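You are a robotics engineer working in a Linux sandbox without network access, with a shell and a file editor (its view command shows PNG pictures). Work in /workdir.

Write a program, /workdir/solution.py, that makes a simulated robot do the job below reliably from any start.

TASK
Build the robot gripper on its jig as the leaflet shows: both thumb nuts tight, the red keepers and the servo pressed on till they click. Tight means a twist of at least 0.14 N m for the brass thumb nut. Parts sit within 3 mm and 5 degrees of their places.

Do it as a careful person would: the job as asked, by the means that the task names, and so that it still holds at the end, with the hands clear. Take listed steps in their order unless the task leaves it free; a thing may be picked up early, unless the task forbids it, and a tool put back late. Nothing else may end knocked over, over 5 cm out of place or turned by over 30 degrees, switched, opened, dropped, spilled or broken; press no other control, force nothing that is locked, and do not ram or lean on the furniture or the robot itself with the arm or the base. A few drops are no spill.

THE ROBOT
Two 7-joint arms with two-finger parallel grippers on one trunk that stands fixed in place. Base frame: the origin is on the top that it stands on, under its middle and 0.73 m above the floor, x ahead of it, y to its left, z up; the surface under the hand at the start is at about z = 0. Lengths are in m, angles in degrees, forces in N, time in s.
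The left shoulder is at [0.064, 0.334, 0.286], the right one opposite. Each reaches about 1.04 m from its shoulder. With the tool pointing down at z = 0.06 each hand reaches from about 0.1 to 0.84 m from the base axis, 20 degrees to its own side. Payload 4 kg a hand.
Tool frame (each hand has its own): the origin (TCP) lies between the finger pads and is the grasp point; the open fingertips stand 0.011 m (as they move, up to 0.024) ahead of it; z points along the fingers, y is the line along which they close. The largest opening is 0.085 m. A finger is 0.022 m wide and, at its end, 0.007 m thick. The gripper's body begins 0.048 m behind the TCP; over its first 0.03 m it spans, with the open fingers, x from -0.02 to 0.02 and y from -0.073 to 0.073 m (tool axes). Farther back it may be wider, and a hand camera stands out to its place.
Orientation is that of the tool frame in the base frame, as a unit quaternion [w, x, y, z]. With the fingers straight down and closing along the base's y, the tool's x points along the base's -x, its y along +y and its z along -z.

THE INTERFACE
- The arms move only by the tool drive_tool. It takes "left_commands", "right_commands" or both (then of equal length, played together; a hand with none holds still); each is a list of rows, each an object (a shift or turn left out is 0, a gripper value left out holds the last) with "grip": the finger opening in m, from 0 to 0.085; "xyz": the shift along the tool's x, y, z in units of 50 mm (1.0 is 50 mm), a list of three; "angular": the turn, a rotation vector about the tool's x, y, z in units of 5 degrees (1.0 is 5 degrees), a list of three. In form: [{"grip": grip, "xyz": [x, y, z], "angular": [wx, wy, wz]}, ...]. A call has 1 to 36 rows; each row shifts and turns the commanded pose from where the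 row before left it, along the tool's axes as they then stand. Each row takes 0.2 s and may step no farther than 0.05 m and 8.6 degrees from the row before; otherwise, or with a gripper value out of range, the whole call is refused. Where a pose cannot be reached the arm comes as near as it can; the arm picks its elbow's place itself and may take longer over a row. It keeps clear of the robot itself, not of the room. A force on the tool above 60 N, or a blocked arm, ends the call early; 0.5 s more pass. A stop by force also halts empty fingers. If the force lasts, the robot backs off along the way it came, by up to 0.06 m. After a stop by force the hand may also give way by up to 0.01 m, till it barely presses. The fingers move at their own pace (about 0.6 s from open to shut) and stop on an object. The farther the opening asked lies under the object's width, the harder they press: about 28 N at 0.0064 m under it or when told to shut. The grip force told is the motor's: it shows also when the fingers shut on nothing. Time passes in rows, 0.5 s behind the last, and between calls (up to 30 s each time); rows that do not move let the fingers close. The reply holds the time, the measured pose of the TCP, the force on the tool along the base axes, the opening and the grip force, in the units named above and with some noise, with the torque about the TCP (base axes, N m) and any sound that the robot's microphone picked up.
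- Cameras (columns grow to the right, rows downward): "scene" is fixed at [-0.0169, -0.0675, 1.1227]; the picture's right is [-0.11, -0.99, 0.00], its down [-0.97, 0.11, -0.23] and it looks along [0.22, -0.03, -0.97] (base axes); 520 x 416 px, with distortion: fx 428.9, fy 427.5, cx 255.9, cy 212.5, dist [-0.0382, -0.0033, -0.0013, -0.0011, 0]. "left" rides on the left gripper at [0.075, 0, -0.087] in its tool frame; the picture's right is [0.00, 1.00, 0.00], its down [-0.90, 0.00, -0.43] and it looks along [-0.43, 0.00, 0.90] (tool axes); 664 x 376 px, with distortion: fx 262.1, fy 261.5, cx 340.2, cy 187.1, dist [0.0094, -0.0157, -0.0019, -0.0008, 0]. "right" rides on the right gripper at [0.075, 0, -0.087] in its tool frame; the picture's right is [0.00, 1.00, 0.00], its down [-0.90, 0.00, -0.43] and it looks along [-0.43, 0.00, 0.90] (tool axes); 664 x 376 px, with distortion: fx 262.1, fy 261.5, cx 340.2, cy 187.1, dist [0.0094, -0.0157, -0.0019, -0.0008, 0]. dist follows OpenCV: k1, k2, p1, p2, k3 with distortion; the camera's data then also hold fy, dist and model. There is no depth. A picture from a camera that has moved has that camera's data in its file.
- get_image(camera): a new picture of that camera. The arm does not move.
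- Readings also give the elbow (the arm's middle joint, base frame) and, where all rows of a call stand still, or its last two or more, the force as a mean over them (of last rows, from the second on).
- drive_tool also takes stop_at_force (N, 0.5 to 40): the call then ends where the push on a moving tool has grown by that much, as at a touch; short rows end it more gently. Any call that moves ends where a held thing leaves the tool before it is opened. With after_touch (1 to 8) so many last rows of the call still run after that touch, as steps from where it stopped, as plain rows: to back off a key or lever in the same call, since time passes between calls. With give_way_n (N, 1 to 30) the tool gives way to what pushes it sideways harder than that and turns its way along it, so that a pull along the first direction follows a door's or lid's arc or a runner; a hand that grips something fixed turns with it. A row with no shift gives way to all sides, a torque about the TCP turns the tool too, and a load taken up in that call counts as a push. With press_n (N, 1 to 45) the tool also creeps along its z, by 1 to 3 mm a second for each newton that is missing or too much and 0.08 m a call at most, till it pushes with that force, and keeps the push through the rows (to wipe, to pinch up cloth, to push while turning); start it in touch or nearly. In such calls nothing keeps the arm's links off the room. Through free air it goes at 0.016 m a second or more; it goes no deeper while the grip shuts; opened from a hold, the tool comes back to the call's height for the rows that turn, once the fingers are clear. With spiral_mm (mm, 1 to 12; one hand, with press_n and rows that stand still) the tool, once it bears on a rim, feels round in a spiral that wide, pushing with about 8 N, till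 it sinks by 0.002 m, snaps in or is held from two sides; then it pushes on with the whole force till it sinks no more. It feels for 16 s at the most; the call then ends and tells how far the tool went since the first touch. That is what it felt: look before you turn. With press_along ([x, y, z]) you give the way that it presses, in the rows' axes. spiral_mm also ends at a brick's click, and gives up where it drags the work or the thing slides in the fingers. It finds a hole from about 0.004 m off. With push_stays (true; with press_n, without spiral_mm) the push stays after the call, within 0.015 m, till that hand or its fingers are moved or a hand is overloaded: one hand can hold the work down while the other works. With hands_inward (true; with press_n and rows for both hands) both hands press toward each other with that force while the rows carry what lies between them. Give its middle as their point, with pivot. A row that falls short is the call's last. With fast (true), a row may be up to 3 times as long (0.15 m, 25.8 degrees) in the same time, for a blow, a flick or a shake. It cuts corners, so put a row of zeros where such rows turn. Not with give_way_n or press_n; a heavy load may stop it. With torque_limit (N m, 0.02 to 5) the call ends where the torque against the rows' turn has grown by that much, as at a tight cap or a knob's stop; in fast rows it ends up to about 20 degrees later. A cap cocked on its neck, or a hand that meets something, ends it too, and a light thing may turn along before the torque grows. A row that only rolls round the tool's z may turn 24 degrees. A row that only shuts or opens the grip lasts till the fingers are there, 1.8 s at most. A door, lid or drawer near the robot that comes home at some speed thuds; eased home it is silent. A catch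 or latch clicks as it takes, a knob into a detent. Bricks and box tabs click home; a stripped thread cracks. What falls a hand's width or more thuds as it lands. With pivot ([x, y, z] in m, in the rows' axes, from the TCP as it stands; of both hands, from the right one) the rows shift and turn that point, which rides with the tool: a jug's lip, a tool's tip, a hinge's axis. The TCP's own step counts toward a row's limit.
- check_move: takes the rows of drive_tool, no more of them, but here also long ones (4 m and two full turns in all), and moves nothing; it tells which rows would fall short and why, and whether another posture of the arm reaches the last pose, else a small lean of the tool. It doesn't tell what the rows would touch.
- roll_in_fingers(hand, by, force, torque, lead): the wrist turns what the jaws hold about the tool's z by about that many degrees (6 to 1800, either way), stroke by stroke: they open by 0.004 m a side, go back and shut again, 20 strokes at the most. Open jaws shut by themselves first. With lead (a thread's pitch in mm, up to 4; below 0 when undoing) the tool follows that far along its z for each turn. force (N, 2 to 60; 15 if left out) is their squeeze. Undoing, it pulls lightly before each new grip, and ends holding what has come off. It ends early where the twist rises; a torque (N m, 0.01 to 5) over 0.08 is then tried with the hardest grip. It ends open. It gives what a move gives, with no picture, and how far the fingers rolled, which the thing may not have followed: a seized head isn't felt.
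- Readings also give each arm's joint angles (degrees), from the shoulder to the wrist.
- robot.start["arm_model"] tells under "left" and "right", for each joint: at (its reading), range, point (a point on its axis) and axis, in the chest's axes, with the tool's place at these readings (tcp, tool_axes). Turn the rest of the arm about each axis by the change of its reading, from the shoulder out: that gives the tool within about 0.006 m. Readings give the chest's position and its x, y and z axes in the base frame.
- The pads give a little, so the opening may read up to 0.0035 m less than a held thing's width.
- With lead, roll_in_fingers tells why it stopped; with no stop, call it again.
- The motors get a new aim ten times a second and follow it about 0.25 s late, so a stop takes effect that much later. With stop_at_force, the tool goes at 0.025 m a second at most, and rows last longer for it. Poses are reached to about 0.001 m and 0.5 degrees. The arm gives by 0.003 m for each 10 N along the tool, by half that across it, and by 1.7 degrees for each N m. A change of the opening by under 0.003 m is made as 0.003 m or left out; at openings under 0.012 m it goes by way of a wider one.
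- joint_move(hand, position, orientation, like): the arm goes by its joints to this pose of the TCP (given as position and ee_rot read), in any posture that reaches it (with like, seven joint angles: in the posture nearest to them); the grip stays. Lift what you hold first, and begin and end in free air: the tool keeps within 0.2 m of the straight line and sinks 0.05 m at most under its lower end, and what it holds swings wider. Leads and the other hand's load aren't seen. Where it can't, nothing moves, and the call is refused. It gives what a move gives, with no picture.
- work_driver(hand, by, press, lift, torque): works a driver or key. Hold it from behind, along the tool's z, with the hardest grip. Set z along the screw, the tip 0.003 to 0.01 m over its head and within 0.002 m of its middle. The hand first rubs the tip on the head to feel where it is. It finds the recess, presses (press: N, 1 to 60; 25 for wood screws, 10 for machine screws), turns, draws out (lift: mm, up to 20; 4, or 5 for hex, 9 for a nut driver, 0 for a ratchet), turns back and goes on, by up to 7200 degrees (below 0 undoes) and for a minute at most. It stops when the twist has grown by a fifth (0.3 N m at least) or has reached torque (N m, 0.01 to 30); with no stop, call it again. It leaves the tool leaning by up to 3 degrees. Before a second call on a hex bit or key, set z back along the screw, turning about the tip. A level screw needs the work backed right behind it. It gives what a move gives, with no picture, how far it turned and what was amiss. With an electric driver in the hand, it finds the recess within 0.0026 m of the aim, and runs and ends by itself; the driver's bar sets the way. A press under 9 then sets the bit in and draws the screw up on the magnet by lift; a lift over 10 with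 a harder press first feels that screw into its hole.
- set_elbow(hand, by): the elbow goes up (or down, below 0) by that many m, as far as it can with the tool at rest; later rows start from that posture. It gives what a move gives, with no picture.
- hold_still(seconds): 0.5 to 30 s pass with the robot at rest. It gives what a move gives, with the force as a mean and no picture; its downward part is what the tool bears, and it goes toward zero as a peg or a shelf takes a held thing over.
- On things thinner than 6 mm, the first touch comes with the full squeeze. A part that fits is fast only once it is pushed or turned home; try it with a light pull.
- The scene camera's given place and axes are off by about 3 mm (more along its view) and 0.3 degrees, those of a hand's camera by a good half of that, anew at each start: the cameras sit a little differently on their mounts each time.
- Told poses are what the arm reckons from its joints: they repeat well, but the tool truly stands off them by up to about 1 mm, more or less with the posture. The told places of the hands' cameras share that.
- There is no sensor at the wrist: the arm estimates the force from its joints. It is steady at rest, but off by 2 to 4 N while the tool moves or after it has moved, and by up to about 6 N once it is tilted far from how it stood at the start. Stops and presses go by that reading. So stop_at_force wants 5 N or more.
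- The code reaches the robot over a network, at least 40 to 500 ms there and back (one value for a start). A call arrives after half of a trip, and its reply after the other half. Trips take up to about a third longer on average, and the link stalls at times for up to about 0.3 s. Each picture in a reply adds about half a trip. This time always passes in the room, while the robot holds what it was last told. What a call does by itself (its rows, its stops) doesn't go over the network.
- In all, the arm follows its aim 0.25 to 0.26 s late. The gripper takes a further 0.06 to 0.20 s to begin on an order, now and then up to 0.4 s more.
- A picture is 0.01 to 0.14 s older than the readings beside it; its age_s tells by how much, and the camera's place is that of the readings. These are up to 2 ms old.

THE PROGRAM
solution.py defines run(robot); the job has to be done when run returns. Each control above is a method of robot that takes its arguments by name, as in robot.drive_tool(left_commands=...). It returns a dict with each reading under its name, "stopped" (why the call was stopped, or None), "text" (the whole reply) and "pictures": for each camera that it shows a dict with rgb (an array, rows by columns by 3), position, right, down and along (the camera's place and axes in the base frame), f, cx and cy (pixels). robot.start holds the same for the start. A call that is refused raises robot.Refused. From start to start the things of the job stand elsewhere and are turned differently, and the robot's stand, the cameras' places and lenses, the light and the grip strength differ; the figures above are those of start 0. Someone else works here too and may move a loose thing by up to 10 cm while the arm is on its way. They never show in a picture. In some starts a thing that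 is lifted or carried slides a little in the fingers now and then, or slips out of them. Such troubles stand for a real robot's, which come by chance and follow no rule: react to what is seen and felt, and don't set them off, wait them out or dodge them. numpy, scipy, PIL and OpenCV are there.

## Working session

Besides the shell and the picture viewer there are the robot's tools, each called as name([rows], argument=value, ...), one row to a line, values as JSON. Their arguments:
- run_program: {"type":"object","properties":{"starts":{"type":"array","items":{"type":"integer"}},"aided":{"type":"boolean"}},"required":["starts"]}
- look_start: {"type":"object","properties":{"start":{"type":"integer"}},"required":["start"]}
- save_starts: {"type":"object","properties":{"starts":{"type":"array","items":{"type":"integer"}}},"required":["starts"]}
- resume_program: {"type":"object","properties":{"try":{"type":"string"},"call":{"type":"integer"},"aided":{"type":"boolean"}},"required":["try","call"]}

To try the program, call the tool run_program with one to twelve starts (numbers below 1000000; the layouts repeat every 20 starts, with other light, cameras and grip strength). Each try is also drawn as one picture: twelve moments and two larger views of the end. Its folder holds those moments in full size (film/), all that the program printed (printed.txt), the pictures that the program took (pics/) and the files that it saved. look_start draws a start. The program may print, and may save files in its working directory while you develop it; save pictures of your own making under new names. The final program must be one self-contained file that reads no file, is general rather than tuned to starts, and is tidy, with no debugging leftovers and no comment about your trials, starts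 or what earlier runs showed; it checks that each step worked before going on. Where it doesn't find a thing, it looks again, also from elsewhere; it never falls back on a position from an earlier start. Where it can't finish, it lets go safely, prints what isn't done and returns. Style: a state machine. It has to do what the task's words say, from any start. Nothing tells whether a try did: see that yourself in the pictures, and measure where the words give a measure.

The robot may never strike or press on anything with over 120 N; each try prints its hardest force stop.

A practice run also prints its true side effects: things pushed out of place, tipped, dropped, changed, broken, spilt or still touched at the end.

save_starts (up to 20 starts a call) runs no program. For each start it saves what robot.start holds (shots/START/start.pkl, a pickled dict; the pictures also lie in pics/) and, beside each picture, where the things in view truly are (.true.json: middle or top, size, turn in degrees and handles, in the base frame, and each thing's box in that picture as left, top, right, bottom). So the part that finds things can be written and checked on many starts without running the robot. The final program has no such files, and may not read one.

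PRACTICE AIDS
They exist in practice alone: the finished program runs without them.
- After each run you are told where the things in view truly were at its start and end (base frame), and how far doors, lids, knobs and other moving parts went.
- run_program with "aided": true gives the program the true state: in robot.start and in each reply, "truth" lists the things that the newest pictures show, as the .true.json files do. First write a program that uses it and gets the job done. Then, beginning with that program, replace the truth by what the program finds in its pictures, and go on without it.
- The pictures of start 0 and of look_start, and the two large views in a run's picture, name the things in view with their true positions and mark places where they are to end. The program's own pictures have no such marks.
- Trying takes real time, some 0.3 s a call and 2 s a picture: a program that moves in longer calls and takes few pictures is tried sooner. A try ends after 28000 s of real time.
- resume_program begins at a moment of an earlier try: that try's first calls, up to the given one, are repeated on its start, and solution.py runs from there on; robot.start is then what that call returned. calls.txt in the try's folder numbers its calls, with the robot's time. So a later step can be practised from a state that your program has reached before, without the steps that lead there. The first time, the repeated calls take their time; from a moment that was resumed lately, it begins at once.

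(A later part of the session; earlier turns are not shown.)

```bash
cd /workdir; cat src/a_geometry.py src/b_shapes.py src/c0_gripper.py src/c1_parts.py src/c2_kinds.py
```

```text
"""Builds the robot gripper on its jig, step by step as the leaflet shows.

Lengths are in mm and angles in degrees; a pose is a 4 x 4 matrix in the base frame.
"""
import collections
import contextlib
import copy
import functools
import itertools

import cv2
import numpy as np
from scipy import ndimage
from scipy.optimize import least_squares
from scipy.spatial import cKDTree
from scipy.spatial.transform import Rotation

X, Y, Z = np.eye(3)


# ---------------------------------------------------------------- geometry

def unit(v):
    v = np.asarray(v, float)
    return v / np.maximum(np.linalg.norm(v, axis=-1, keepdims=True), 1e-9)


def turn(axis, degrees):
    return cv2.Rodrigues(unit(axis) * np.radians(degrees))[0]


def turn_vector(rot):
    return np.degrees(Rotation.from_matrix(rot).as_rotvec())


def turn_between(a, b):
    """The shortest rotation that takes direction a to direction b."""
    return turn(np.cross(a, b), angle(a, b))


def lying(up):
    """A rotation that makes this direction point upward."""
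    return turn(X, 180) if up[2] < -0.999 else turn_between(up, Z)


def angle(a, b):
    return float(np.degrees(np.arccos(np.clip(unit(a) @ unit(b), -1, 1))))


def bearing(v):
    return float(np.degrees(np.arctan2(v[1], v[0])))


def wrap(degrees):
    return (degrees + 180) % 360 - 180


def pose(position=(0, 0, 0), rot=None):
    result = np.eye(4)
    result[:3, 3] = position
    if rot is not None:
        result[:3, :3] = rot
    return result


def flat_pose(x, y, z, yaw):
    return pose((x, y, z), turn(Z, yaw))


def inverse(frame):
    return pose(-frame[:3, :3].T @ frame[:3, 3], frame[:3, :3].T)


def apply(frame, points):
    return np.asarray(points, float) @ frame[:3, :3].T + frame[:3, 3]


def shifted(frame, by):
    return pose(frame[:3, 3] + by, frame[:3, :3])


def turned(frame, rot, about):
    return pose(about + rot @ (frame[:3, 3] - about), rot @ frame[:3, :3])


def gap(a, b, point=(0, 0, 0)):
    """How far apart two poses put a point, and by what angle they differ."""
    return (float(np.linalg.norm(apply(a, point) - apply(b, point))),
            float(np.linalg.norm(turn_vector(a[:3, :3].T @ b[:3, :3]))))


def blend(a, b, share):
    vector = turn_vector(a[:3, :3].T @ b[:3, :3])
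    return pose(a[:3, 3] + share * (b[:3, 3] - a[:3, 3]),
                a[:3, :3] @ turn(vector, share * np.linalg.norm(vector)))


def tool_down(yaw):
    """Fingers straight down, with the hand camera looking toward that bearing."""
    return turn(Z, yaw) @ np.diag([-1.0, 1.0, -1.0])


# ---------------------------------------------------------------- solid models

def arc(x, y, radius, first, last, count):
    angles = np.radians(np.linspace(first, last, count))
    return [(x + radius * np.cos(a), y + radius * np.sin(a)) for a in angles]


def circle(x, y, radius):
    count = 16 if radius < 5 else 32
    return arc(x, y, radius, 0, 360 - 360 / count, count)


def rectangle(x0, x1, y0, y1):
    return [(x0, y0), (x1, y0), (x1, y1), (x0, y1)]


def stadium(x0, x1, radius):
    return arc(x1, 0, radius, -90, 90, 11) + arc(x0, 0, radius, 90, 270, 11)


def mirrored(outline):
    return [(x, -y) for x, y in reversed(outline)]


def symmetric(half):
    return mirrored(half) + list(half)


def thinned(points, spacing):
    return points[np.unique(np.round(points / spacing), axis=0, return_index=True)[1]]


def ray_span(origins, rays, low, high):
    """Where rays enter and leave a box, as distances from their origins."""
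    rays = np.where(np.abs(rays) < 1e-9, 1e-9, rays)
    a, b = (low - origins) / rays, (high - origins) / rays
    return np.maximum(np.minimum(a, b).max(-1), 0), np.maximum(a, b).min(-1)


class Solid:
    """An outline drawn up from z0 to z1. Its top may be shrunk; with z0 == z1 it is paint."""
    CELLS = 4

    def __init__(self, outline, z0, z1, tint, holes=(), shrink=1.0, frame=None, line=False):
        self.rings = [self.wound(outline, 1)] + [self.wound(hole, -1) for hole in holes]
        self.z0, self.z1, self.tint, self.shrink, self.line = z0, z1, tint, shrink, line
        self.frame = np.eye(4) if frame is None else frame
        self.middle = self.rings[0].mean(0)
        self.corner = self.rings[0].min(0) - 1
        size = np.ceil((self.rings[0].max(0) + 1 - self.corner) * self.CELLS).astype(int)
        self.mask = np.zeros(size[::-1], np.uint8)
        cells = [np.round((ring - self.corner) * self.CELLS).astype(np.int32) for ring in self.rings]
        cv2.fillPoly(self.mask, cells, 1)

    @staticmethod
    def wound(outline, sense):
        ring = np.array(outline, float)
        return ring if cv2.contourArea(ring.astype(np.float32), True) * sense > 0 else ring[::-1]

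    def moved(self, frame):
        other = copy.copy(self)
        other.frame = frame @ self.frame
        return other

    def contains(self, points):
        local = apply(inverse(self.frame), points)
        inside = (local[:, 2] > self.z0) & (local[:, 2] < self.z1)
        local = local[inside]
        scale = 1 + (self.shrink - 1) * (local[:, 2:] - self.z0) / max(self.z1 - self.z0, 1e-9)
        inside[inside] = self.covers(self.middle + (local[:, :2] - self.middle) / scale)
        return inside

    def covers(self, xy):
        cell = np.round((xy - self.corner) * self.CELLS).astype(int)
        cell = np.clip(cell, 0, np.array(self.mask.shape[::-1]) - 1)
        return self.mask[cell[:, 1], cell[:, 0]] > 0

    def walls(self, ring):
        low = np.column_stack([ring, np.full(len(ring), self.z0)])
        high = np.column_stack([self.middle + (ring - self.middle) * self.shrink,
                                np.full(len(ring), self.z1 + 1e-3)])
        return low, high, unit(np.cross(np.roll(low, -1, 0) - low, high - low))

    def edges(self):
        """Each edge as its two ends and the normals of the two faces that meet there."""
        found = []
        for ring in self.rings:
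            low, high, side = self.walls(ring)
            for i in range(len(ring)):
                j = (i + 1) % len(ring)
                found.append((high[i], high[j], Z, side[i]))
                if self.z1 > self.z0:
                    found.append((low[j], low[i], -Z, side[i]))
                    if np.cross(side[i - 1], side[i])[2] > 0:
                        found.append((low[i], high[i], side[i - 1], side[i]))
        found = np.array(found) @ self.frame[:3, :3].T
        found[:, :2] += self.frame[:3, 3]
        return found

    def surface(self, spacing):
        """Points spread evenly over the faces, with their normals."""
        first, last = self.rings[0].min(0), self.rings[0].max(0)
        grid = np.mgrid[first[0] + spacing / 2:last[0]:spacing, first[1] + spacing / 2:last[1]:spacing]
        grid = grid.reshape(2, -1).T
        grid = grid[self.covers(grid)]
        top = self.middle + (grid - self.middle) * self.shrink
        points = [np.insert(top, 2, self.z1, 1), np.insert(grid, 2, self.z0, 1)]
        normals = [np.tile(Z, (len(grid), 1)), np.tile(-Z, (len(grid), 1))]
        low, high, side = self.walls(self.rings[0])
        lengths = np.linalg.norm(np.roll(low, -1, 0) - low, axis=1)
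        place = np.interp(np.arange(spacing / 2, lengths.sum(), spacing),
                          np.append(0, lengths.cumsum()), np.arange(len(low) + 1))
        i, share = place.astype(int) % len(low), (place % 1)[:, None]
        layers = max(1, round((self.z1 - self.z0) / spacing))
        for rise in (np.arange(layers) + 0.5) / layers:
            level = low + rise * (high - low)
            points.append(level[i] * (1 - share) + level[(i + 1) % len(low)] * share)
            normals.append(side[i])
        return apply(self.frame, np.vstack(points)), np.vstack(normals) @ self.frame[:3, :3].T


class Shape:
    """A union of solids, sampled along its edges and over its faces."""

    def __init__(self, solids, cell=0.5, spacing=1.5):
        self.solids, self.cell, self.spacing = solids, cell, spacing
        self.edges = np.vstack([solid.edges() for solid in solids])
        self.corners = self.edges[:, 0]
        self.low, self.high = self.corners.min(0), self.corners.max(0)
        self.centre = (self.low + self.high) / 2
        self.radius = np.linalg.norm(self.corners - self.centre, axis=1).max()
        self.fill_voxels()
        self.sample_edges()
        self.sample_faces()

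    def fill_voxels(self):
        self.origin = self.low - self.cell
        self.voxels = np.zeros(np.ceil((self.high - self.low) / self.cell).astype(int) + 3, bool)
        for solid in self.solids:
            ends = (solid.edges()[:, 0] - self.origin) / self.cell
            (x0, y0, z0), (x1, y1, z1) = ends.min(0).astype(int), ends.max(0).astype(int) + 1
            for x in range(x0, x1, 40):
                block = np.s_[x:min(x + 40, x1), y0:y1, z0:z1]
                cells = np.mgrid[block]
                points = self.origin + (cells.reshape(3, -1).T + 0.5) * self.cell
                self.voxels[block] |= solid.contains(points).reshape(cells.shape[1:])

    def sample_edges(self):
        owner = np.concatenate([[i] * len(solid.edges()) for i, solid in enumerate(self.solids)])
        spans = self.edges[:, 1] - self.edges[:, 0]
        lengths = np.linalg.norm(spans, axis=1)
        counts = np.ceil(lengths / self.spacing).astype(int)
        edge = np.repeat(np.arange(len(counts)), counts)
        share = np.concatenate([(np.arange(n) + 0.5) / max(n, 1) for n in counts])
        points = self.edges[edge, 0] + share[:, None] * spans[edge]
        first, second = self.edges[edge, 2], self.edges[edge, 3]
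        paint = np.array([solid.z0 == solid.z1 for solid in self.solids])[owner[edge]]
        tints = np.array([TINTS.index(solid.tint) for solid in self.solids])[owner[edge]]
        buried = self.contains(points + 0.4 * unit(first + second))
        flush = self.contains(points + 0.4 * second - 0.2 * first)
        behind, square = points + 0.2 * first - 0.5 * second, np.sum(first * second, 1) < 0.3
        joint = square & np.any([solid.contains(behind) & ((tints == TINTS.index(solid.tint)) | (first[:, 2] < 0))
                                 for solid in self.solids], axis=0)
        keep = np.flatnonzero(paint | ~(buried | flush | joint))
        keep = np.random.default_rng(0).permutation(keep)
        self.edge, self.share = edge[keep], share[keep]
        self.points, self.first, self.second = points[keep], first[keep], second[keep]
        self.steps = spans[self.edge] / counts[self.edge, None]
        self.paint, self.tint = paint[keep], tints[keep]
        self.sharp = np.sum(self.first * self.second, 1) < 0.8
        self.line = np.array([solid.line for solid in self.solids])[owner[self.edge]]

    def sample_faces(self):
        faces = [(*solid.surface(self.spacing), solid.tint) for solid in self.solids if solid.z1 > solid.z0]
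        points, normals = np.vstack([face[0] for face in faces]), np.vstack([face[1] for face in faces])
        tints = np.concatenate([[TINTS.index(tint)] * len(spots) for spots, _, tint in faces]).astype(int)
        for solid in self.solids:
            if solid.z1 == solid.z0 and not solid.line:
                local = apply(inverse(solid.frame), points)
                tints[solid.covers(local[:, :2]) & (np.abs(local[:, 2] - solid.z1) < 0.01)] = TINTS.index(solid.tint)
        keep = np.random.default_rng(0).permutation(np.flatnonzero(~self.contains(points + 0.3 * normals)))
        self.face_points, self.face_normals, self.face_tint = points[keep], normals[keep], tints[keep]
        self.cloud = np.vstack([thinned(self.face_points, 3.5), thinned(self.points[self.sharp & ~self.paint], 1.5)])

    def contains(self, points):
        return np.any([solid.contains(points) for solid in self.solids], axis=0)

    def hides(self, points, eye):
        """Which points this shape hides from the eye (all in the shape's own frame)."""
        rays = unit(eye - points)
        enter, leave = ray_span(points, rays, self.low, self.high)
        hidden = enter < leave
        if hidden.any():
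            way = enter[hidden, None] + (leave - enter)[hidden, None] * np.linspace(0.04, 1, 24)
            probes = points[hidden, None] + way[..., None] * rays[hidden, None]
            cells = ((probes - self.origin) / self.cell).astype(int)
            hidden[hidden] = self.voxels[cells[..., 0], cells[..., 1], cells[..., 2]].any(1)
        return hidden


# ---------------------------------------------------------------- the robot's hand

TINTS = ("green", "red", "orange", "yellow", "brass", "blue", "white", "bright", "black", "grey", "metal")
CAMERA_PLACE = np.array([75.0, 0.0, -87.0])
WIDEST = 85.0
FINGER_BOXES = 9


def fingertip(opening):
    """How far the fingertips stand ahead of the TCP: they swing on links as the jaws close."""
    return float(np.sqrt(57.5 ** 2 - (opening / 2 - 5.5) ** 2) - 33)


def gripper_boxes(opening, closing_to=None):
    """The hand as boxes in the tool frame; with `closing_to`, the fingers sweep to that opening."""
    outer = opening / 2
    inner = outer if closing_to is None else closing_to / 2
    tip = fingertip(2 * inner)
    finger = [((-11, inner, tip - 7), (11, outer + 7, tip)),
              ((-11.5, inner, tip - 38), (11.5, outer + 12.5, tip - 6)),
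              ((-15, inner - 3, tip - 56), (15, outer + 32, tip - 36)),
              ((-20, inner - 5, -98), (20, 63 + outer / 4, tip - 50))]
    boxes = []
    for low, high in finger:
        boxes += [(low, high), ((low[0], -high[1], low[2]), (high[0], -low[1], high[2]))]
    boxes += [((-20, -40, -98), (20, 40, -48)), ((-40, -40, -330), (40, 40, -98)),
              ((38, -16, -125), (101, 16, -79)), ((-58, -18, -119), (-28, 18, -79)),
              ((30, -48, -166), (82, 48, -139))]
    return np.array(boxes, float)


def box_corners(boxes):
    return np.where(np.array(list(itertools.product((0, 1), repeat=3))), boxes[:, 1:], boxes[:, :1])


def padded(boxes, margin):
    """The hand's boxes with a margin round them, a wider one behind the fingers."""
    margins = np.full((len(boxes), 1, 3), float(margin))
    margins[6:] += 3
    margins[:4, :, 2] *= 0.75
    return boxes + margins * [[-1], [1]]


def headroom(tool, boxes, cloud):
    """How far the boxes can go on along the tool's z before they meet the cloud or the table."""
    room = apply(tool, box_corners(boxes))[..., 2].min() / max(-tool[2, 2], 0.05)
    x, y, z = apply(inverse(tool), cloud).T
    low, high = boxes[:, 0].min(0), boxes[:, 1].max(0)
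    near = (x > low[0]) & (x < high[0]) & (y > low[1]) & (y < high[1]) & (z > low[2])
    x, y, z = x[near], y[near], z[near]
    for low, high in boxes:
        room = min(room, z[(x > low[0]) & (x < high[0]) & (y > low[1]) & (y < high[1])].min(initial=1e9) - high[2])
    return room


# ---------------------------------------------------------------- the kit
# The jig's frame lies in the middle of its top, with x toward the fingers and y toward the yellow dot.

SEATED = 2.4
PIN, BORE = 2.95, 3.25
CRANK, CRANK_YAW = 48.0, 55.0
PIN_SPAN, FINGER_YAW = 28.86, 14.04
PALM_X, FINGER_X, FINGER_Y = -10.0, 39.53, 55.32
STUDS = ((-60, 0), (-14, 0))
PALM_HOLES = ((-36, 19), (38, -20))
FINGER_HOLES = ((14.43, 0), (60.05, 2.35))


def bores(places, radius=BORE):
    return [circle(x, y, radius) for x, y in places]


def pins(places, z0, z1, chamfer):
    return [solid for x, y in places for solid in (
        Solid(circle(x, y, PIN), z0, z1 - chamfer, "grey"),
        Solid(circle(x, y, PIN), z1 - chamfer, z1, "grey", shrink=0.68))]


def sided(outline, side):
    """An outline of the blue side (-1), mirrored for the yellow side (+1)."""
    return mirrored(outline) if side > 0 else list(outline)


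def finger_seat(side):
    return flat_pose(FINGER_X, side * FINGER_Y, 0, -side * FINGER_YAW)


def jig_solids():
    finger_line = arc(39.8, -55.4, 10.65, 104.5, 284.5, 11) + [
        (70.8, -58.6), (97.6, -49.4), (133.6, -34.6), (133.6, -24.5), (92.7, -24.5), (93.2, -28.4), (65.4, -38.1)]
    palm_line = symmetric([(-83.65, 19.15), (-54.5, 29.65), (36.6, 29.65), (63.5, 12.9)])
    solids = [Solid(rectangle(-144, 144, -77, 77), -8, 0, "grey"), Solid(palm_line, 0, 0, "grey", line=True),
              Solid(rectangle(-132.2, -116.5, -7.7, 7.7), 0, 5.2, "grey")]
    places = [(x + PALM_X, y) for x, y in PALM_HOLES]
    for side, tint in ((-1, "blue"), (1, "yellow")):
        solids += [Solid(sided(finger_line, side), 0, 0, "grey", line=True),
                   Solid(circle(104.05, side * 60.2, 5.3), 0, 0, tint)]
        places += [apply(finger_seat(side), (x, y, 0))[:2] for x, y in sided(FINGER_HOLES, side)]
    return solids + pins(places, 0, 7.9, 2.6)


def tray_solids():
    """The two trays that are screwed down beside the jig."""
    return [Solid(rectangle(x - 140, x + 140, -83, 173), -8, -4, "grey") for x in (-320, 320)]


def rest_solids():
    """The raised rests on the trays, one for each part."""
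    def at(x, y, outline):
        return np.add(outline, (x, y))

    gear = arc(0, 0, 11.5, 23, 337, 15) + arc(48, 0, 4.5, -90, 90, 5)
    rests = [at(-265, -40, symmetric([(-70, 16.5), (-44, 26), (45, 26), (70, 11)])),
             [(-335, 40), (-274, 40), (-254, 30), (-229, 30), (-195, 45), (-195, 59), (-229, 81), (-255, 81),
              (-274, 64), (-335, 64)],
             rectangle(-280, -208, 118, 138),
             [(-404, -73), (-390, -73), (-388, -6), (-383, -4), (-391, 28), (-395, 28), (-402, -5)],
             [(-397, 62), (-383, 62), (-385, 130), (-392, 163), (-396, 163), (-404, 131), (-399, 129)],
             at(216, 45, gear), at(216, -45, gear), circle(215, 125, 7), circle(275, 125, 7),
             rectangle(367, 383, 77, 101), rectangle(367, 383, 108, 113),
             at(345, 0, stadium(-24, 24, 4.2)), at(345, -50, stadium(-24, 24, 4.2)),
             at(425, 0, stadium(-14.5, 14.5, 5.5)), at(425, -50, stadium(-14.5, 14.5, 5.5))]
    return [Solid(rest, -4, 4, "grey") for rest in rests]


def leaflet_solids():
    """A board on a stand; its frame lies in the middle of its front edge, with x toward its back."""
    return [Solid([(0, 0), (193, 0), (150, 265), (0, 6)], -210, 210, "white", frame=pose(rot=turn(X, 90)))]


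def palm_solids():
    plate = symmetric([(-72, 18), (-44, 28), (46, 28), (72, 12)])
    return ([Solid(plate, 0, 12, "white", bores(PALM_HOLES)), Solid(circle(65.5, 0, 4.55), 12, 21.4, "white")]
            + pins(STUDS, 12, 42, 1.6) + pins(((22, 16), (22, -16), (50, 9), (50, -9)), 12, 26.5, 2))


def finger_solids(side, tint):
    def along_pad(outline):
        return sided([turn(Z, -FINGER_YAW)[:2, :2] @ point for point in outline], side)

    body = arc(0, 0, 9.05, 90, 270, 11) + [(29.5, -9.05), (59.3, -6.5), (95.55, -1.2), (97.4, 6.15),
                                           (60.25, 15.45), (60.45, 11.9), (28.2, 9.05)]
    return [Solid(sided(body, side), 0, 12, "white", bores(sided(FINGER_HOLES, side))),
            Solid(sided(circle(45.7, 0.8, 3.55), side), 12, 12, tint),
            Solid(along_pad(rectangle(62.15, 93, 23.4, 29.6)), 12, 24, "white"),
            Solid(along_pad(rectangle(62.7, 92, 29.6, 33.6)), 1, 23, "orange"),
            *pins(((0, 0), (PIN_SPAN, 0)), 12, 29.2, 1.4)]


def gear_solids(teeth, first, tint, hub):
    def polar(radius, degrees):
        return arc(0, 0, radius, degrees, degrees, 1)

    last = first + 22.5 * (teeth - 1)
    outline = arc(CRANK, 0, 6.5, -90, 90, 11) + arc(0, 0, 13.5, 28.8, first - 7.5, 14)[:-1]
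    for middle in np.linspace(first, last, teeth):
        outline += (polar(13.5, middle - 7.5) + polar(17.8, middle - 2.2)
                    + polar(17.8, middle + 2.2) + polar(13.5, middle + 7.5))
    outline += arc(0, 0, 13.5, last + 7.5, 331.2, 14)[1:]
    solids = [Solid(outline, 0, 9, tint, bores(((0, 0), (CRANK, 0))))]
    return solids + [Solid(circle(0, 0, 5), 9, 16, tint, bores([(0, 0)]))] * hub


def bar_solids(span, radius, tint):
    return [Solid(stadium(-span / 2, span / 2, radius), 0, 9, tint, bores(((-span / 2, 0), (span / 2, 0))))]


def stub_solids():
    corners = ((-5.5, 9.5, 0), (-75.3, 9.5, 90), (-75.3, -9.5, 180), (-5.5, -9.5, 270))
    bar = [point for x, y, first in corners for point in arc(x, y, 2.5, first, first + 90, 4)]
    return [Solid(bar, 0, 9.5, "metal", bores(STUDS, 3.35)),
            Solid(circle(0, 0, 11), -125, -75, "metal", frame=pose((0, 0, 4.75), turn(Y, 90))),
            Solid(circle(-83, 0, 2.8), 15.4, 16.25, "black"), Solid(circle(-92, 0, 2.8), 15.4, 16.25, "black")]


def cover_solids():
    plate = [(-72, -14), (-10, -14), (10, -24), (36, -24), (72, -8), (72, 8), (36, 30.8), (10, 30.8),
             (-10, 14), (-72, 14)]
    holes = bores(STUDS + ((22, -16), (50, 9), (50, -9)), 3.45) + [circle(22, 16, 6.3)]
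    pocket = ((8.65, 11.5, -14.5, 26.5), (32.5, 35.35, -14.5, 26.5), (11.5, 32.5, 26.5, 29.35),
              (11.5, 17.2, -17.35, -14.5), (26.8, 32.5, -17.35, -14.5))
    return [Solid(plate, 0, 8, "white", holes)] + [Solid(rectangle(*wall), 8, 15.5, "white") for wall in pocket]


def nut_solids():
    return [Solid(circle(0, 0, 10), 3.2, 14, "brass", bores([(0, 0)], 3.6)),
            Solid(circle(0, 0, 7), 0, 3.2, "brass", bores([(0, 0)], 3.6))]


def servo_solids():
    """The servo, with its plug last."""
    body = rectangle(-19.35, 19.35, -9.9, 9.9)
    return [Solid(body, 0, 15.8, "black"), Solid(body, 15.8, 27.2, "blue"), Solid(body, 27.2, 36.1, "metal"),
            Solid(rectangle(-13.2, 13.2, -5.65, 5.65), 36.1, 36.1, "white"),
            Solid(rectangle(-26.5, 26.5, -9, 9), 8.6, 10.1, "black"),
            Solid(circle(10, 0, 2.65), -3, 0, "brass"), Solid(rectangle(-23.4, -19.35, -4.1, 4.1), 28.7, 32.6, "white")]


class Kind:
    """A sort of part: its shape, the marks that give it away, and how it may lie and be held.

    A mark is the colour of a patch and its radius.
    A grip is a point, the line along which the jaws close there, and a cost. A likeness is a turn
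    that leaves the shape as it is. `entry` is how far above its seat the part first meets a pin,
    and `standing` how far above it the part comes to rest before it is pressed or screwed home.
    A key is a small feature that alone tells the part's two ends apart.
    """

    def __init__(self, name, solids, marks, grips, entry, likenesses=(), fixing="set", key=None):
        self.name, self.shape, self.grips, self.entry, self.fixing = name, Shape(solids), grips, entry, fixing
        self.marks, self.key = {TINTS.index(tint): radius for tint, radius in marks.items()}, key
        self.round, self.standing = fixing == "screw", {"set": 0.0, "press": 1.5, "screw": 6.0}[fixing]
        self.likenesses = [np.eye(4)] + [turned(np.eye(4), rot, self.shape.centre) for rot in likenesses]
        self.ups = [Z, Y] if len(likenesses) == 3 else [Z, Y, -Z] if self.round else [Z, Y, -Y, -Z]
        self.lean = bearing((self.shape.high - self.shape.low)[::-1]) / 2

    def righted(self, frame):
        """Of the poses that look like this one, the most upright."""
        return max((frame @ likeness for likeness in self.likenesses[:2]), key=lambda other: round(other[2, 2], 3))

    def tilt(self, frame):
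        return angle(self.righted(frame)[:3, 2], Z)


def across(y, z, places, yaw=90, cost=0.0):
    """Grips along a part; the farther from the first place, the dearer."""
    return [(np.array([x, y, z], float), turn(Z, yaw) @ X, cost + abs(x - places[0]) / 8) for x in places]


def flatwise(y, z, places):
    """Grips on the top and the underside, for a part that lies on its side."""
    return [(point, Z, cost) for point, _, cost in across(y, z, places, cost=6)]


def leaflet_steps():
    """The parts in the order of the leaflet, each with its seat in the jig's frame."""
    flips = [turn(axis, 180) for axis in (X, Y, Z)]
    palm = Kind("palm plate", palm_solids(), {"bright": 78, "white": 78}, across(0, 6, (0, -15, 15, -30, 30)), 8)
    link = Kind("orange link", bar_solids(CRANK, 6.25, "orange"), {"orange": 32},
                across(0, 4.5, (0, -7, 7, -14, 14, -21, 21, -28, 28)) + across(0, 4.5, [0], 0, 6)
                + flatwise(0, 4.5, (0, -15, 15)), 17.5, flips)
    keeper = Kind("red keeper", bar_solids(PIN_SPAN, 7.5, "red"), {"red": 25},
                  across(0, 4.5, (0, -6, 6, -12, 12, -18, 18)) + across(0, 4.5, [0], 0, 6)
                  + flatwise(0, 4.5, (0, -12, 12)), 8.5, flips, "press")
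    stub = Kind("wrist stub", stub_solids(), {"white": 45, "metal": 64}, across(0, 4.75, (-48, -37, -60, -25, -104)), 30)
    cover = Kind("cover plate", cover_solids(), {"bright": 78, "white": 78},
                 across(0, 4, (-24, -37, -50)) + across(3.4, 4, [23], cost=2), 20.5)
    nut = Kind("thumb nut", nut_solids(), {"brass": 15},
               [across(0, 8.5, [0], yaw)[0] for yaw in range(0, 180, 15)] + flatwise(0, 7, [0]),
               12.5, [turn(Z, yaw) for yaw in range(15, 360, 15)], "screw")
    servo = Kind("servo", servo_solids(), {"black": 32, "blue": 20, "white": 15},
                 across(0, 26, (0, -8, 8)) + across(0, 25, [0], 0, 6) + flatwise(0, 18, [-6]), 7.5,
                 fixing="press", key=Shape(servo_solids()[-1:], spacing=0.7))
    fingers, gears = {}, {}
    for side, tint, teeth, first in ((-1, "blue", 6, 88.85), (1, "yellow", 5, 170)):
        grips = (across(-1.3 * side, 6, [43], 90 - 5 * side) + across(0, 6, [17], cost=3)
                 + across(0, 21, [PIN_SPAN / 2], 0, 8) + flatwise(-1.3 * side, 6, [47]))
        fingers[side] = Kind(f"{tint}-dot finger", finger_solids(side, tint), {"bright": 56, "white": 56}, grips, 8)
        gears[side] = Kind(f"{tint} gear arm", gear_solids(teeth, first, tint, side > 0), {tint: 40},
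                           across(0, 4.5, (27, 33, 40, 48)), 17.5)
    return ([(palm, flat_pose(PALM_X, 0, 0, 0))]
            + [(fingers[side], finger_seat(side)) for side in (-1, 1)]
            + [(link, flat_pose(PALM_X + 50, 9 * side, 12, side * CRANK_YAW) @ pose((CRANK / 2, 0, 0)))
               for side in (-1, 1)]
            + [(gears[side], flat_pose(PALM_X + 22, 16 * side, 12, side * CRANK_YAW)) for side in (-1, 1)]
            + [(stub, flat_pose(PALM_X, 0, 12, 0))]
            + [(keeper, finger_seat(side) @ pose((PIN_SPAN / 2, 0, 21))) for side in (-1, 1)]
            + [(cover, flat_pose(PALM_X, 0, 21.5, 0))]
            + [(nut, flat_pose(PALM_X + x, y, 29.5, 0)) for x, y in STUDS]
            + [(servo, flat_pose(PALM_X + 22, 6, 29.5, 90))])


class Body:
    """A thing in the room, with its pose where that is known."""

    def __init__(self, shape, frame=None):
        self.shape, self.pose = shape, frame

    @property
    def cloud(self):
        return apply(self.pose, self.shape.cloud)

    @property
    def centre(self):
        return apply(self.pose, self.shape.centre)


class Part(Body):
    """A part of the kit: `mounted` on its pins, `driven` home by a click or a twist, `fixed` once that is seen."""

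    def __init__(self, kind, seat):
        super().__init__(kind.shape)
        self.kind, self.seat, self.last_seen = kind, seat, None
        self.mounted = self.driven = self.fixed = False

    def lose(self):
        self.last_seen, self.pose = self.centre, None

    def rise_over(self, seat):
        """How high the part stands over a seat; infinite unless it is in line with it."""
        if self.pose is None:
            return np.inf
        offset = self.centre - apply(seat, self.shape.centre)
        twists = [gap(self.pose @ likeness, seat)[1] for likeness in self.kind.likenesses]
        twist = self.kind.tilt(self.pose) if self.kind.round else min(twists)
        return offset[2] if np.hypot(*offset[:2]) < 3 and twist < 5 else np.inf
```

```bash
cd /workdir; cat src/f_arm.py src/g_workplace.py
```

```text
# ---------------------------------------------------------------- the arms

class Interrupted(Exception):
    """A move ended early, or fell short, where that was not meant to happen."""


class NoWay(Interrupted):
    """A move was not begun, since the arm cannot get there or not without touching something."""


class Arm:
    """One arm with its hand and camera."""
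    UPPER_ARM, FOREARM, HAND = 421.0, 314.0, 309.5
    NEWTONS_PER_MM = 2.4

    def __init__(self, robot, side, readings):
        self.robot, self.side, self.readings = robot, side, readings
        self.sign = 1 if side == "left" else -1
        points = robot.start["arm_model"][side]["point"]
        self.shoulder = 1000 * np.add(robot.start["chest position"], [*points[0][:2], points[1][2]])
        self.camera_error, self.easing, self.clicked = np.eye(4), [], False

    def read(self, name):
        return np.array(self.readings[f"{self.side}_{name}"], float)

    @property
    def tool(self):
        return pose(1000 * self.read("position"), Rotation.from_quat(np.roll(self.read("ee_rot"), -1)).as_matrix())

    @property
    def opening(self):
        return float(np.clip(1000 * self.read("opening"), 0, WIDEST))

    @property
    def grips(self):
        return self.opening > 2 and self.read("gripper_force") > 3

    def call(self, control, **arguments):
        reply = getattr(self.robot, control)(**arguments)
        self.readings.update(reply)
        self.clicked |= any(sound in str(reply.get("heard")) for sound in ("snap", "click"))
        return reply

    def look(self):
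        return View(self.robot.get_image(camera=self.side)["pictures"][self.side], self)

    def links(self, position, direction):
        """The upper arm and the forearm, with the elbow up, for a tool at this place."""
        span = position - self.HAND * direction - self.shoulder
        reach, along = np.clip(np.linalg.norm(span), 150, self.UPPER_ARM + self.FOREARM - 1), unit(span)
        out = (self.UPPER_ARM ** 2 - self.FOREARM ** 2 + reach ** 2) / (2 * reach)
        upper = along * out + unit(Z - along * along[2]) * np.sqrt(self.UPPER_ARM ** 2 - out ** 2)
        return upper, span - upper

    def roll(self, tool):
        """The angle of the last joint."""
        hinge = unit(np.cross(self.links(tool[:3, 3], tool[:3, 2])[1], tool[:3, 2]))
        return -bearing((-hinge @ tool[:3, 1], hinge @ tool[:3, 0]))

    def with_roll(self, position, direction, roll):
        y = -turn(direction, roll) @ unit(np.cross(self.links(position, direction)[1], direction))
        return pose(position, np.column_stack([np.cross(y, direction), y, direction]))

    def strain(self, tool):
        """Zero for an easy pose, more toward the ends of the joints, infinite beyond them."""
        upper, fore = self.links(tool[:3, 3], tool[:3, 2])
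        reach, bend = np.linalg.norm(upper + fore), angle(fore, tool[:3, 2])
        spare = np.array([(reach - 249) / 40, (715 - reach) / 60, (112 - bend) / 10, (bend - 12) / 10,
                          (166 - abs(self.roll(tool))) / 40])
        return np.inf if spare.min() < 0 else 3 * float(np.sum(np.maximum(1 - spare, 0) ** 2))

    def arc(self, start, goal, step):
        """Poses that swing the wrist round the shoulder and roll the hand the way its joint allows."""
        def polar(tool):
            span = tool[:3, 3] - self.HAND * tool[:3, 2] - self.shoulder
            return np.array([np.hypot(*span[:2]), bearing(span), tool[2, 3], self.roll(tool), *tool[:3, 2]])

        first, last, rolled = polar(start), polar(goal), self.sign * self.read("joint angles")[6]
        first[3] = rolled + wrap(first[3] - rolled)
        out, swing, rise, roll = (last - first)[:4]
        length = np.linalg.norm([out, np.radians(swing) * max(first[0], last[0]), rise])
        count = int(max(length, 6 * np.hypot(roll - swing, angle(first[4:], last[4:]))) / step) + 1
        path = []
        for radius, heading, height, roll, *direction in np.linspace(first, last, count + 1):
            position = self.shoulder + turn(Z, heading) @ X * radius + self.HAND * unit(direction)
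            path.append(self.with_roll(np.append(position[:2], height), unit(direction), roll))
        return path

    def rows(self, path, step, swing=8.4):
        rows, now = [], self.tool
        for goal in path:
            start, count = now, int(max(np.divide(gap(now, goal), (step, swing)))) + 1
            for i in range(1, count + 1):
                change, now = inverse(now) @ blend(start, goal, i / count), blend(start, goal, i / count)
                rows.append({"xyz": (change[:3, 3] / 50).tolist(),
                             "angular": (turn_vector(change[:3, :3]) / 5).tolist()})
        return rows

    def drive(self, rows, **limits):
        """Plays rows, after taking off any push that the last move has left on."""
        rows, self.easing = self.easing + rows, []
        for first in range(0, len(rows), 36):
            reply = self.call("drive_tool", **{f"{self.side}_commands": rows[first:first + 36]}, **limits)
            if reply["stopped"]:
                break
        return reply

    def can_follow(self, path):
        corners = [path[i] for i in np.unique(np.linspace(0, len(path) - 1, 30).round().astype(int))]
        reply = self.robot.check_move(**{f"{self.side}_commands": self.rows(corners, 2000, 360)})
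        return "fall short" not in reply["text"]

    def move(self, *path, step=49, opening=None):
        """Goes through free air along these poses, after setting the jaws if an opening is given."""
        jaws = [] if opening is None or abs(opening - self.opening) < 1 else [{"grip": opening / 1000}]
        reply = self.drive(jaws + self.rows(path, step) + [{}])
        if reply["stopped"] or (path and max(gap(self.tool, path[-1])) > 8):
            raise Interrupted(reply["stopped"] or "the arm fell short")

    def settle(self, goal, point=(0, 0, 20)):
        """Goes to a pose close by, and corrects for as long as that brings the tool nearer."""
        for _ in range(3):
            self.move(goal, step=20)
            distance, twist = gap(self.tool, goal, point)
            if distance < 0.35 and twist < 0.4:
                break

    def feel(self, goal, force, step=5):
        """Goes slowly toward a pose, till something pushes back; tells how far short it stopped."""
        way = unit(goal[:3, 3] - self.tool[:3, 3])
        stopped = self.drive(self.rows([goal], step), stop_at_force=force)["stopped"]
        short = float(way @ (goal[:3, 3] - self.tool[:3, 3]))
        if short > 1 and not stopped:
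            self.easing = self.rows([shifted(self.tool, -short * way)], 20) + [{}]
        return short

    def push(self, force, rows, **options):
        """Plays rows while pressing straight down."""
        reply = self.drive(rows, press_n=force, press_along=(-self.tool[2, :3]).tolist(), **options)
        self.easing = self.rows([shifted(self.tool, force / self.NEWTONS_PER_MM * Z)], 20) + [{}]
        return reply

    def grip(self, opening):
        self.drive([{"grip": opening / 1000}, {}])

    def parking(self):
        position = self.shoulder * [1, 1, 0] + turn(Z, 60 * self.sign) @ [360, 0, 260]
        return self.with_roll(position, -Z, np.clip(self.roll(self.tool), -130, 130))


# ---------------------------------------------------------------- the workplace

class Workplace:
    """What is known of the table and of everything on it."""
    SURE, FAIR = 0.52, 0.33

    def __init__(self, shoulders):
        self.parts = [Part(kind, seat) for kind, seat in leaflet_steps()]
        self.jig = Body(Shape(jig_solids(), 1, 2))
        self.trays, self.rests = Body(Shape(tray_solids(), 2, 3)), Body(Shape(rest_solids(), 1, 3))
        self.leaflet = Body(Shape(leaflet_solids(), 6, 12))
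        posts = [Solid(circle(x, y, 55), 0, z + 60, "grey") for x, y, z in shoulders]
        self.trunk = Body(Shape(posts + [Solid(circle(0, 0, 58), 0, 600, "grey")], 8, 12), np.eye(4))
        self.wall = Body(Shape([Solid(rectangle(-10, 0, -1000, 1000), 0, 500, "grey")], 10, 25))
        self.table = None

    def next_part(self):
        return next((part for part in self.parts if not part.fixed), None)

    def loose(self):
        return [part for part in self.parts if part.pose is not None and not part.mounted]

    def missing(self):
        return [part for part in self.parts if part.pose is None]

    def lacks(self, kind):
        return [part for part in self.missing() if part.kind is kind]

    def bodies(self, but=()):
        bodies = [self.jig, self.trays, self.rests, self.leaflet, self.trunk, self.wall] + self.parts
        return [body for body in bodies if body.pose is not None and body not in but]

    def cloud(self, but=(), near=None):
        """Points on all that the hand may not touch; low ones only where they lie near a point."""
        points = np.vstack([body.cloud for body in self.bodies(but)])
        points = points[points[:, 2] > 1]
        if near is not None:
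            points = points[np.linalg.norm(points[:, :2] - near[:2], axis=1) < np.clip(5 * points[:, 2], 130, 400)]
        return points

    def screens(self, point, but=()):
        """The bodies that may hide something at this point from a camera."""
        return [body for body in self.parts + [self.rests, self.leaflet] if body.pose is not None and body not in but
                and np.linalg.norm(body.centre - point) < body.shape.radius + 70]

    def neighbours(self, body, within, but):
        """The loose parts that lie within some distance of a body, as seen from above, the nearest first."""
        outline = cKDTree(body.cloud[:, :2])
        distances = {part: outline.query(part.cloud[:, :2], distance_upper_bound=within)[0].min()
                     for part in self.loose() if part is not but}
        return sorted((part for part in distances if distances[part] < within), key=distances.get)

    def find_bench(self, views):
        """Finds the jig with its trays, the leaflet and the wall, and calibrates the cameras on the way."""
        table, plates = TableMap(views), jig_solids()[:1] + tray_solids()
        found = table.locate([plate.rings[0] for plate in plates])
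        if found is None:
            return False
        bench = Body(Shape(jig_solids() + tray_solids(), 2, 3))
        bench.pose = Fit(bench.shape, shifted(found, 8 * Z), views, slack=(9, 9, 1e-3, 1e-3, 1e-3, 3),
                         reaches=(12, 8, 5, 3)).pose
        if min(calibrate(bench, views), calibrate(bench, views)) < 4:
            return False
        self.jig.pose = self.trays.pose = self.rests.pose = bench.pose
        self.table, self.wall.pose = table, pose((table.spots[:, 0].max(), 0, 0))
        found = table.locate([rectangle(-96, 96, -210, 210)])
        if found is not None:
            guess = found @ flat_pose(0, 0, 0, 0 if found[:3, 0] @ found[:3, 3] > 0 else 180) @ pose((-96, 0, 0))
            self.leaflet.pose = Fit(self.leaflet.shape, guess, views, slack=(4, 4, 1e-3, 1e-3, 1e-3, 1)).pose
        return True

    def find_parts(self, views):
        """Looks for the missing parts in what the known ones leave unexplained."""
        kinds, doubtful = dict.fromkeys(part.kind for part in self.missing()), []
        for upright in (True, False):
            for kind in kinds:
                patches = [blob for view in views if self.lacks(kind)
                           for blob in blobs(kind, view, self.unexplained(view)) if self.on_table(blob[2])]
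                for _, view, middle, radius in sorted(patches, key=lambda blob: blob[0])[:30]:
                    if self.lacks(kind) and all(np.linalg.norm(part.centre - middle) > 12 for part in self.loose()):
                        ups = kind.ups[:1] if upright else kind.ups[1:]
                        fit = sighting(kind, views, view, middle, radius, ups, self.screens(middle))
                        if fit and fit.score > self.SURE and kind.tilt(fit.pose) < 50:
                            self.claim(kind, fit)
                        elif fit and fit.score > self.FAIR:
                            doubtful.append((kind, fit))
        for kind, fit in sorted(doubtful, key=lambda item: item[0].tilt(item[1].pose) / 2000 - item[1].score):
            self.claim(kind, fit)

    def unexplained(self, view):
        hulls = [body.cloud for body in self.parts + [self.leaflet] if body.pose is not None]
        hulls += [np.vstack([np.insert(post.rings[0], 2, z, 1) for z in (0, 0.6 * view.eye[2, 3])])
                  for post in self.trunk.shape.solids]
        return view.open & ndimage.binary_erosion(view.beside(hulls), iterations=2)

    def on_table(self, point):
        return np.all((point[:2] > self.table.spots.min(0)[:2]) & (point[:2] < self.table.spots.max(0)[:2]))

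    def claim(self, kind, fit):
        """Gives a missing part the pose of a fit, unless no part could lie there."""
        shape = kind.shape
        inner = apply(fit.pose, shape.face_points[:200] - 2 * shape.face_normals[:200])
        taken = any(body.shape.contains(apply(inverse(body.pose), inner)).mean() > 0.1
                    for body in self.screens(inner.mean(0)))
        lacking = self.lacks(kind)
        if lacking and not taken and fit.in_sight > 0.5 and -6 < apply(fit.pose, shape.corners)[:, 2].min() < 65:
            lacking[0].pose = kind.righted(keyed(kind, self.rested(fit)))
            lacking[0].score = fit.score  # DEV

    def rested(self, fit):
        """The part of a fit laid level on what is under it, where it can stand so and that suits the pictures."""
        shape, centre = fit.shape, apply(fit.pose, fit.shape.centre)
        up = max(np.vstack([fit.pose[:3, :3].T, -fit.pose[:3, :3].T]), key=lambda axis: axis[2])
        level = turned(fit.pose, turn_between(up, Z), centre)
        points = apply(level, shape.face_points)
        sole = points[points[:, 2] < points[:, 2].min() + 0.3]
        if cv2.pointPolygonTest(cv2.convexHull(np.float32(sole[:, :2])), centre[:2], True) < -1.5:
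            return fit
        under = apply(inverse(self.jig.pose), sole)[:, :2]
        floor = max([body.pose[2, 3] + solid.z1 for body in (self.jig, self.trays, self.rests)
                     for solid in body.shape.solids if solid.covers(under).mean() > 0.2], default=0)
        sight = centre - np.mean([view.eye[:3, 3] for view in fit.views], axis=0)
        level = shifted(level, sight / sight[2] * (floor - points[:, 2].min()))
        props = np.vstack([body.cloud for body in (self.jig, self.trays, *fit.others)])
        propped = cKDTree(props[props[:, 2] > floor + 1.5]).query(apply(fit.pose, shape.cloud))[0].min() < 3.5
        if np.abs(apply(level, shape.corners) - apply(fit.pose, shape.corners)).max() < 3 + 120 / shape.radius:
            flat = Fit(shape, level, fit.views, fit.others, (5, 5, 1e-3, 1e-3, 1e-3, 5), None, (4, 3, 2, 1.5), 300)
            if flat.score > fit.score - (0.04 if propped else 0.1):
                return flat
        return fit

    def refit(self, part, views):
        """Measures a part anew in close views; it counts as missing if they do not show it there."""
        fit = Fit(part.shape, part.pose, views, self.screens(part.centre, [part]), (6, 6, 6, 20, 20, 20),
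                  reaches=(12, 8, 5, 3, 2, 1.5))
        fit = polished(part.kind, fit)
        part.score = fit.score  # DEV
        if fit.score > 0.42 and fit.in_sight > 0.5:
            part.pose = part.kind.righted(keyed(part.kind, self.rested(fit)))
        else:
            part.lose()

    def refit_seated(self, part, seat, view):
        """Measures how high and how level a part stands on its pins; tells whether the view shows it there."""
        part.pose = shifted(seat, (0 if part.driven else part.kind.standing) * Z)
        fit = Fit(part.shape, part.pose, [view], self.screens(part.centre, [part]), (0.3, 0.3, 5, 3, 3, 0.5),
                  reaches=(12, 8, 5, 3, 2, 1.5))
        log('inspect', part.kind.name, fit.score, apply(fit.pose, part.shape.centre) - apply(seat, part.shape.centre), turn_vector(fit.pose[:3, :3] @ seat[:3, :3].T), true_of(part))  # DEV
        part.pose = keyed(part.kind, fit)
        return fit.score > 0.42 and part.rise_over(seat) < part.kind.standing + SEATED

    def refresh(self, views, but=()):
        """Forgets the loose parts that the views show to be gone from their places."""
        for part in self.loose():
            near = best_views(part.shape, part.pose, views)
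            if part not in but and near and near[0].scale_at(part.centre) > 0.7:
                fit = Fit(part.shape, part.pose, near, self.screens(part.centre, [part]), (3, 3, 3, 3, 3, 3), most=200)
                if fit.in_sight > 0.75 and fit.score < 0.25:
                    log('gone', part.kind.name, part.centre, fit.score, fit.in_sight)  # DEV
                    part.lose()

    def jig_in(self, view):
        """The jig's pose as one close view shows it, which takes in the arm's small error at that place."""
        fit = Fit(self.assembly(), self.jig.pose, [view], self.loose(), (2, 2, 1.5, 0.1, 0.1, 0.3), most=2500)
        log('  jig', fit.edges, fit.pose[:3, 3] - self.jig.pose[:3, 3], turn_vector(fit.pose[:3, :3] @ self.jig.pose[:3, :3].T))  # DEV
        return fit.pose

    def assembly(self):
        """The jig with what is mounted on it, as one shape."""
        solids = jig_solids()
        for part in self.parts:
            if part.fixed:
                solids += [solid.moved(part.seat) for solid in part.shape.solids]
        return Shape(solids, 0.8, 2)
```

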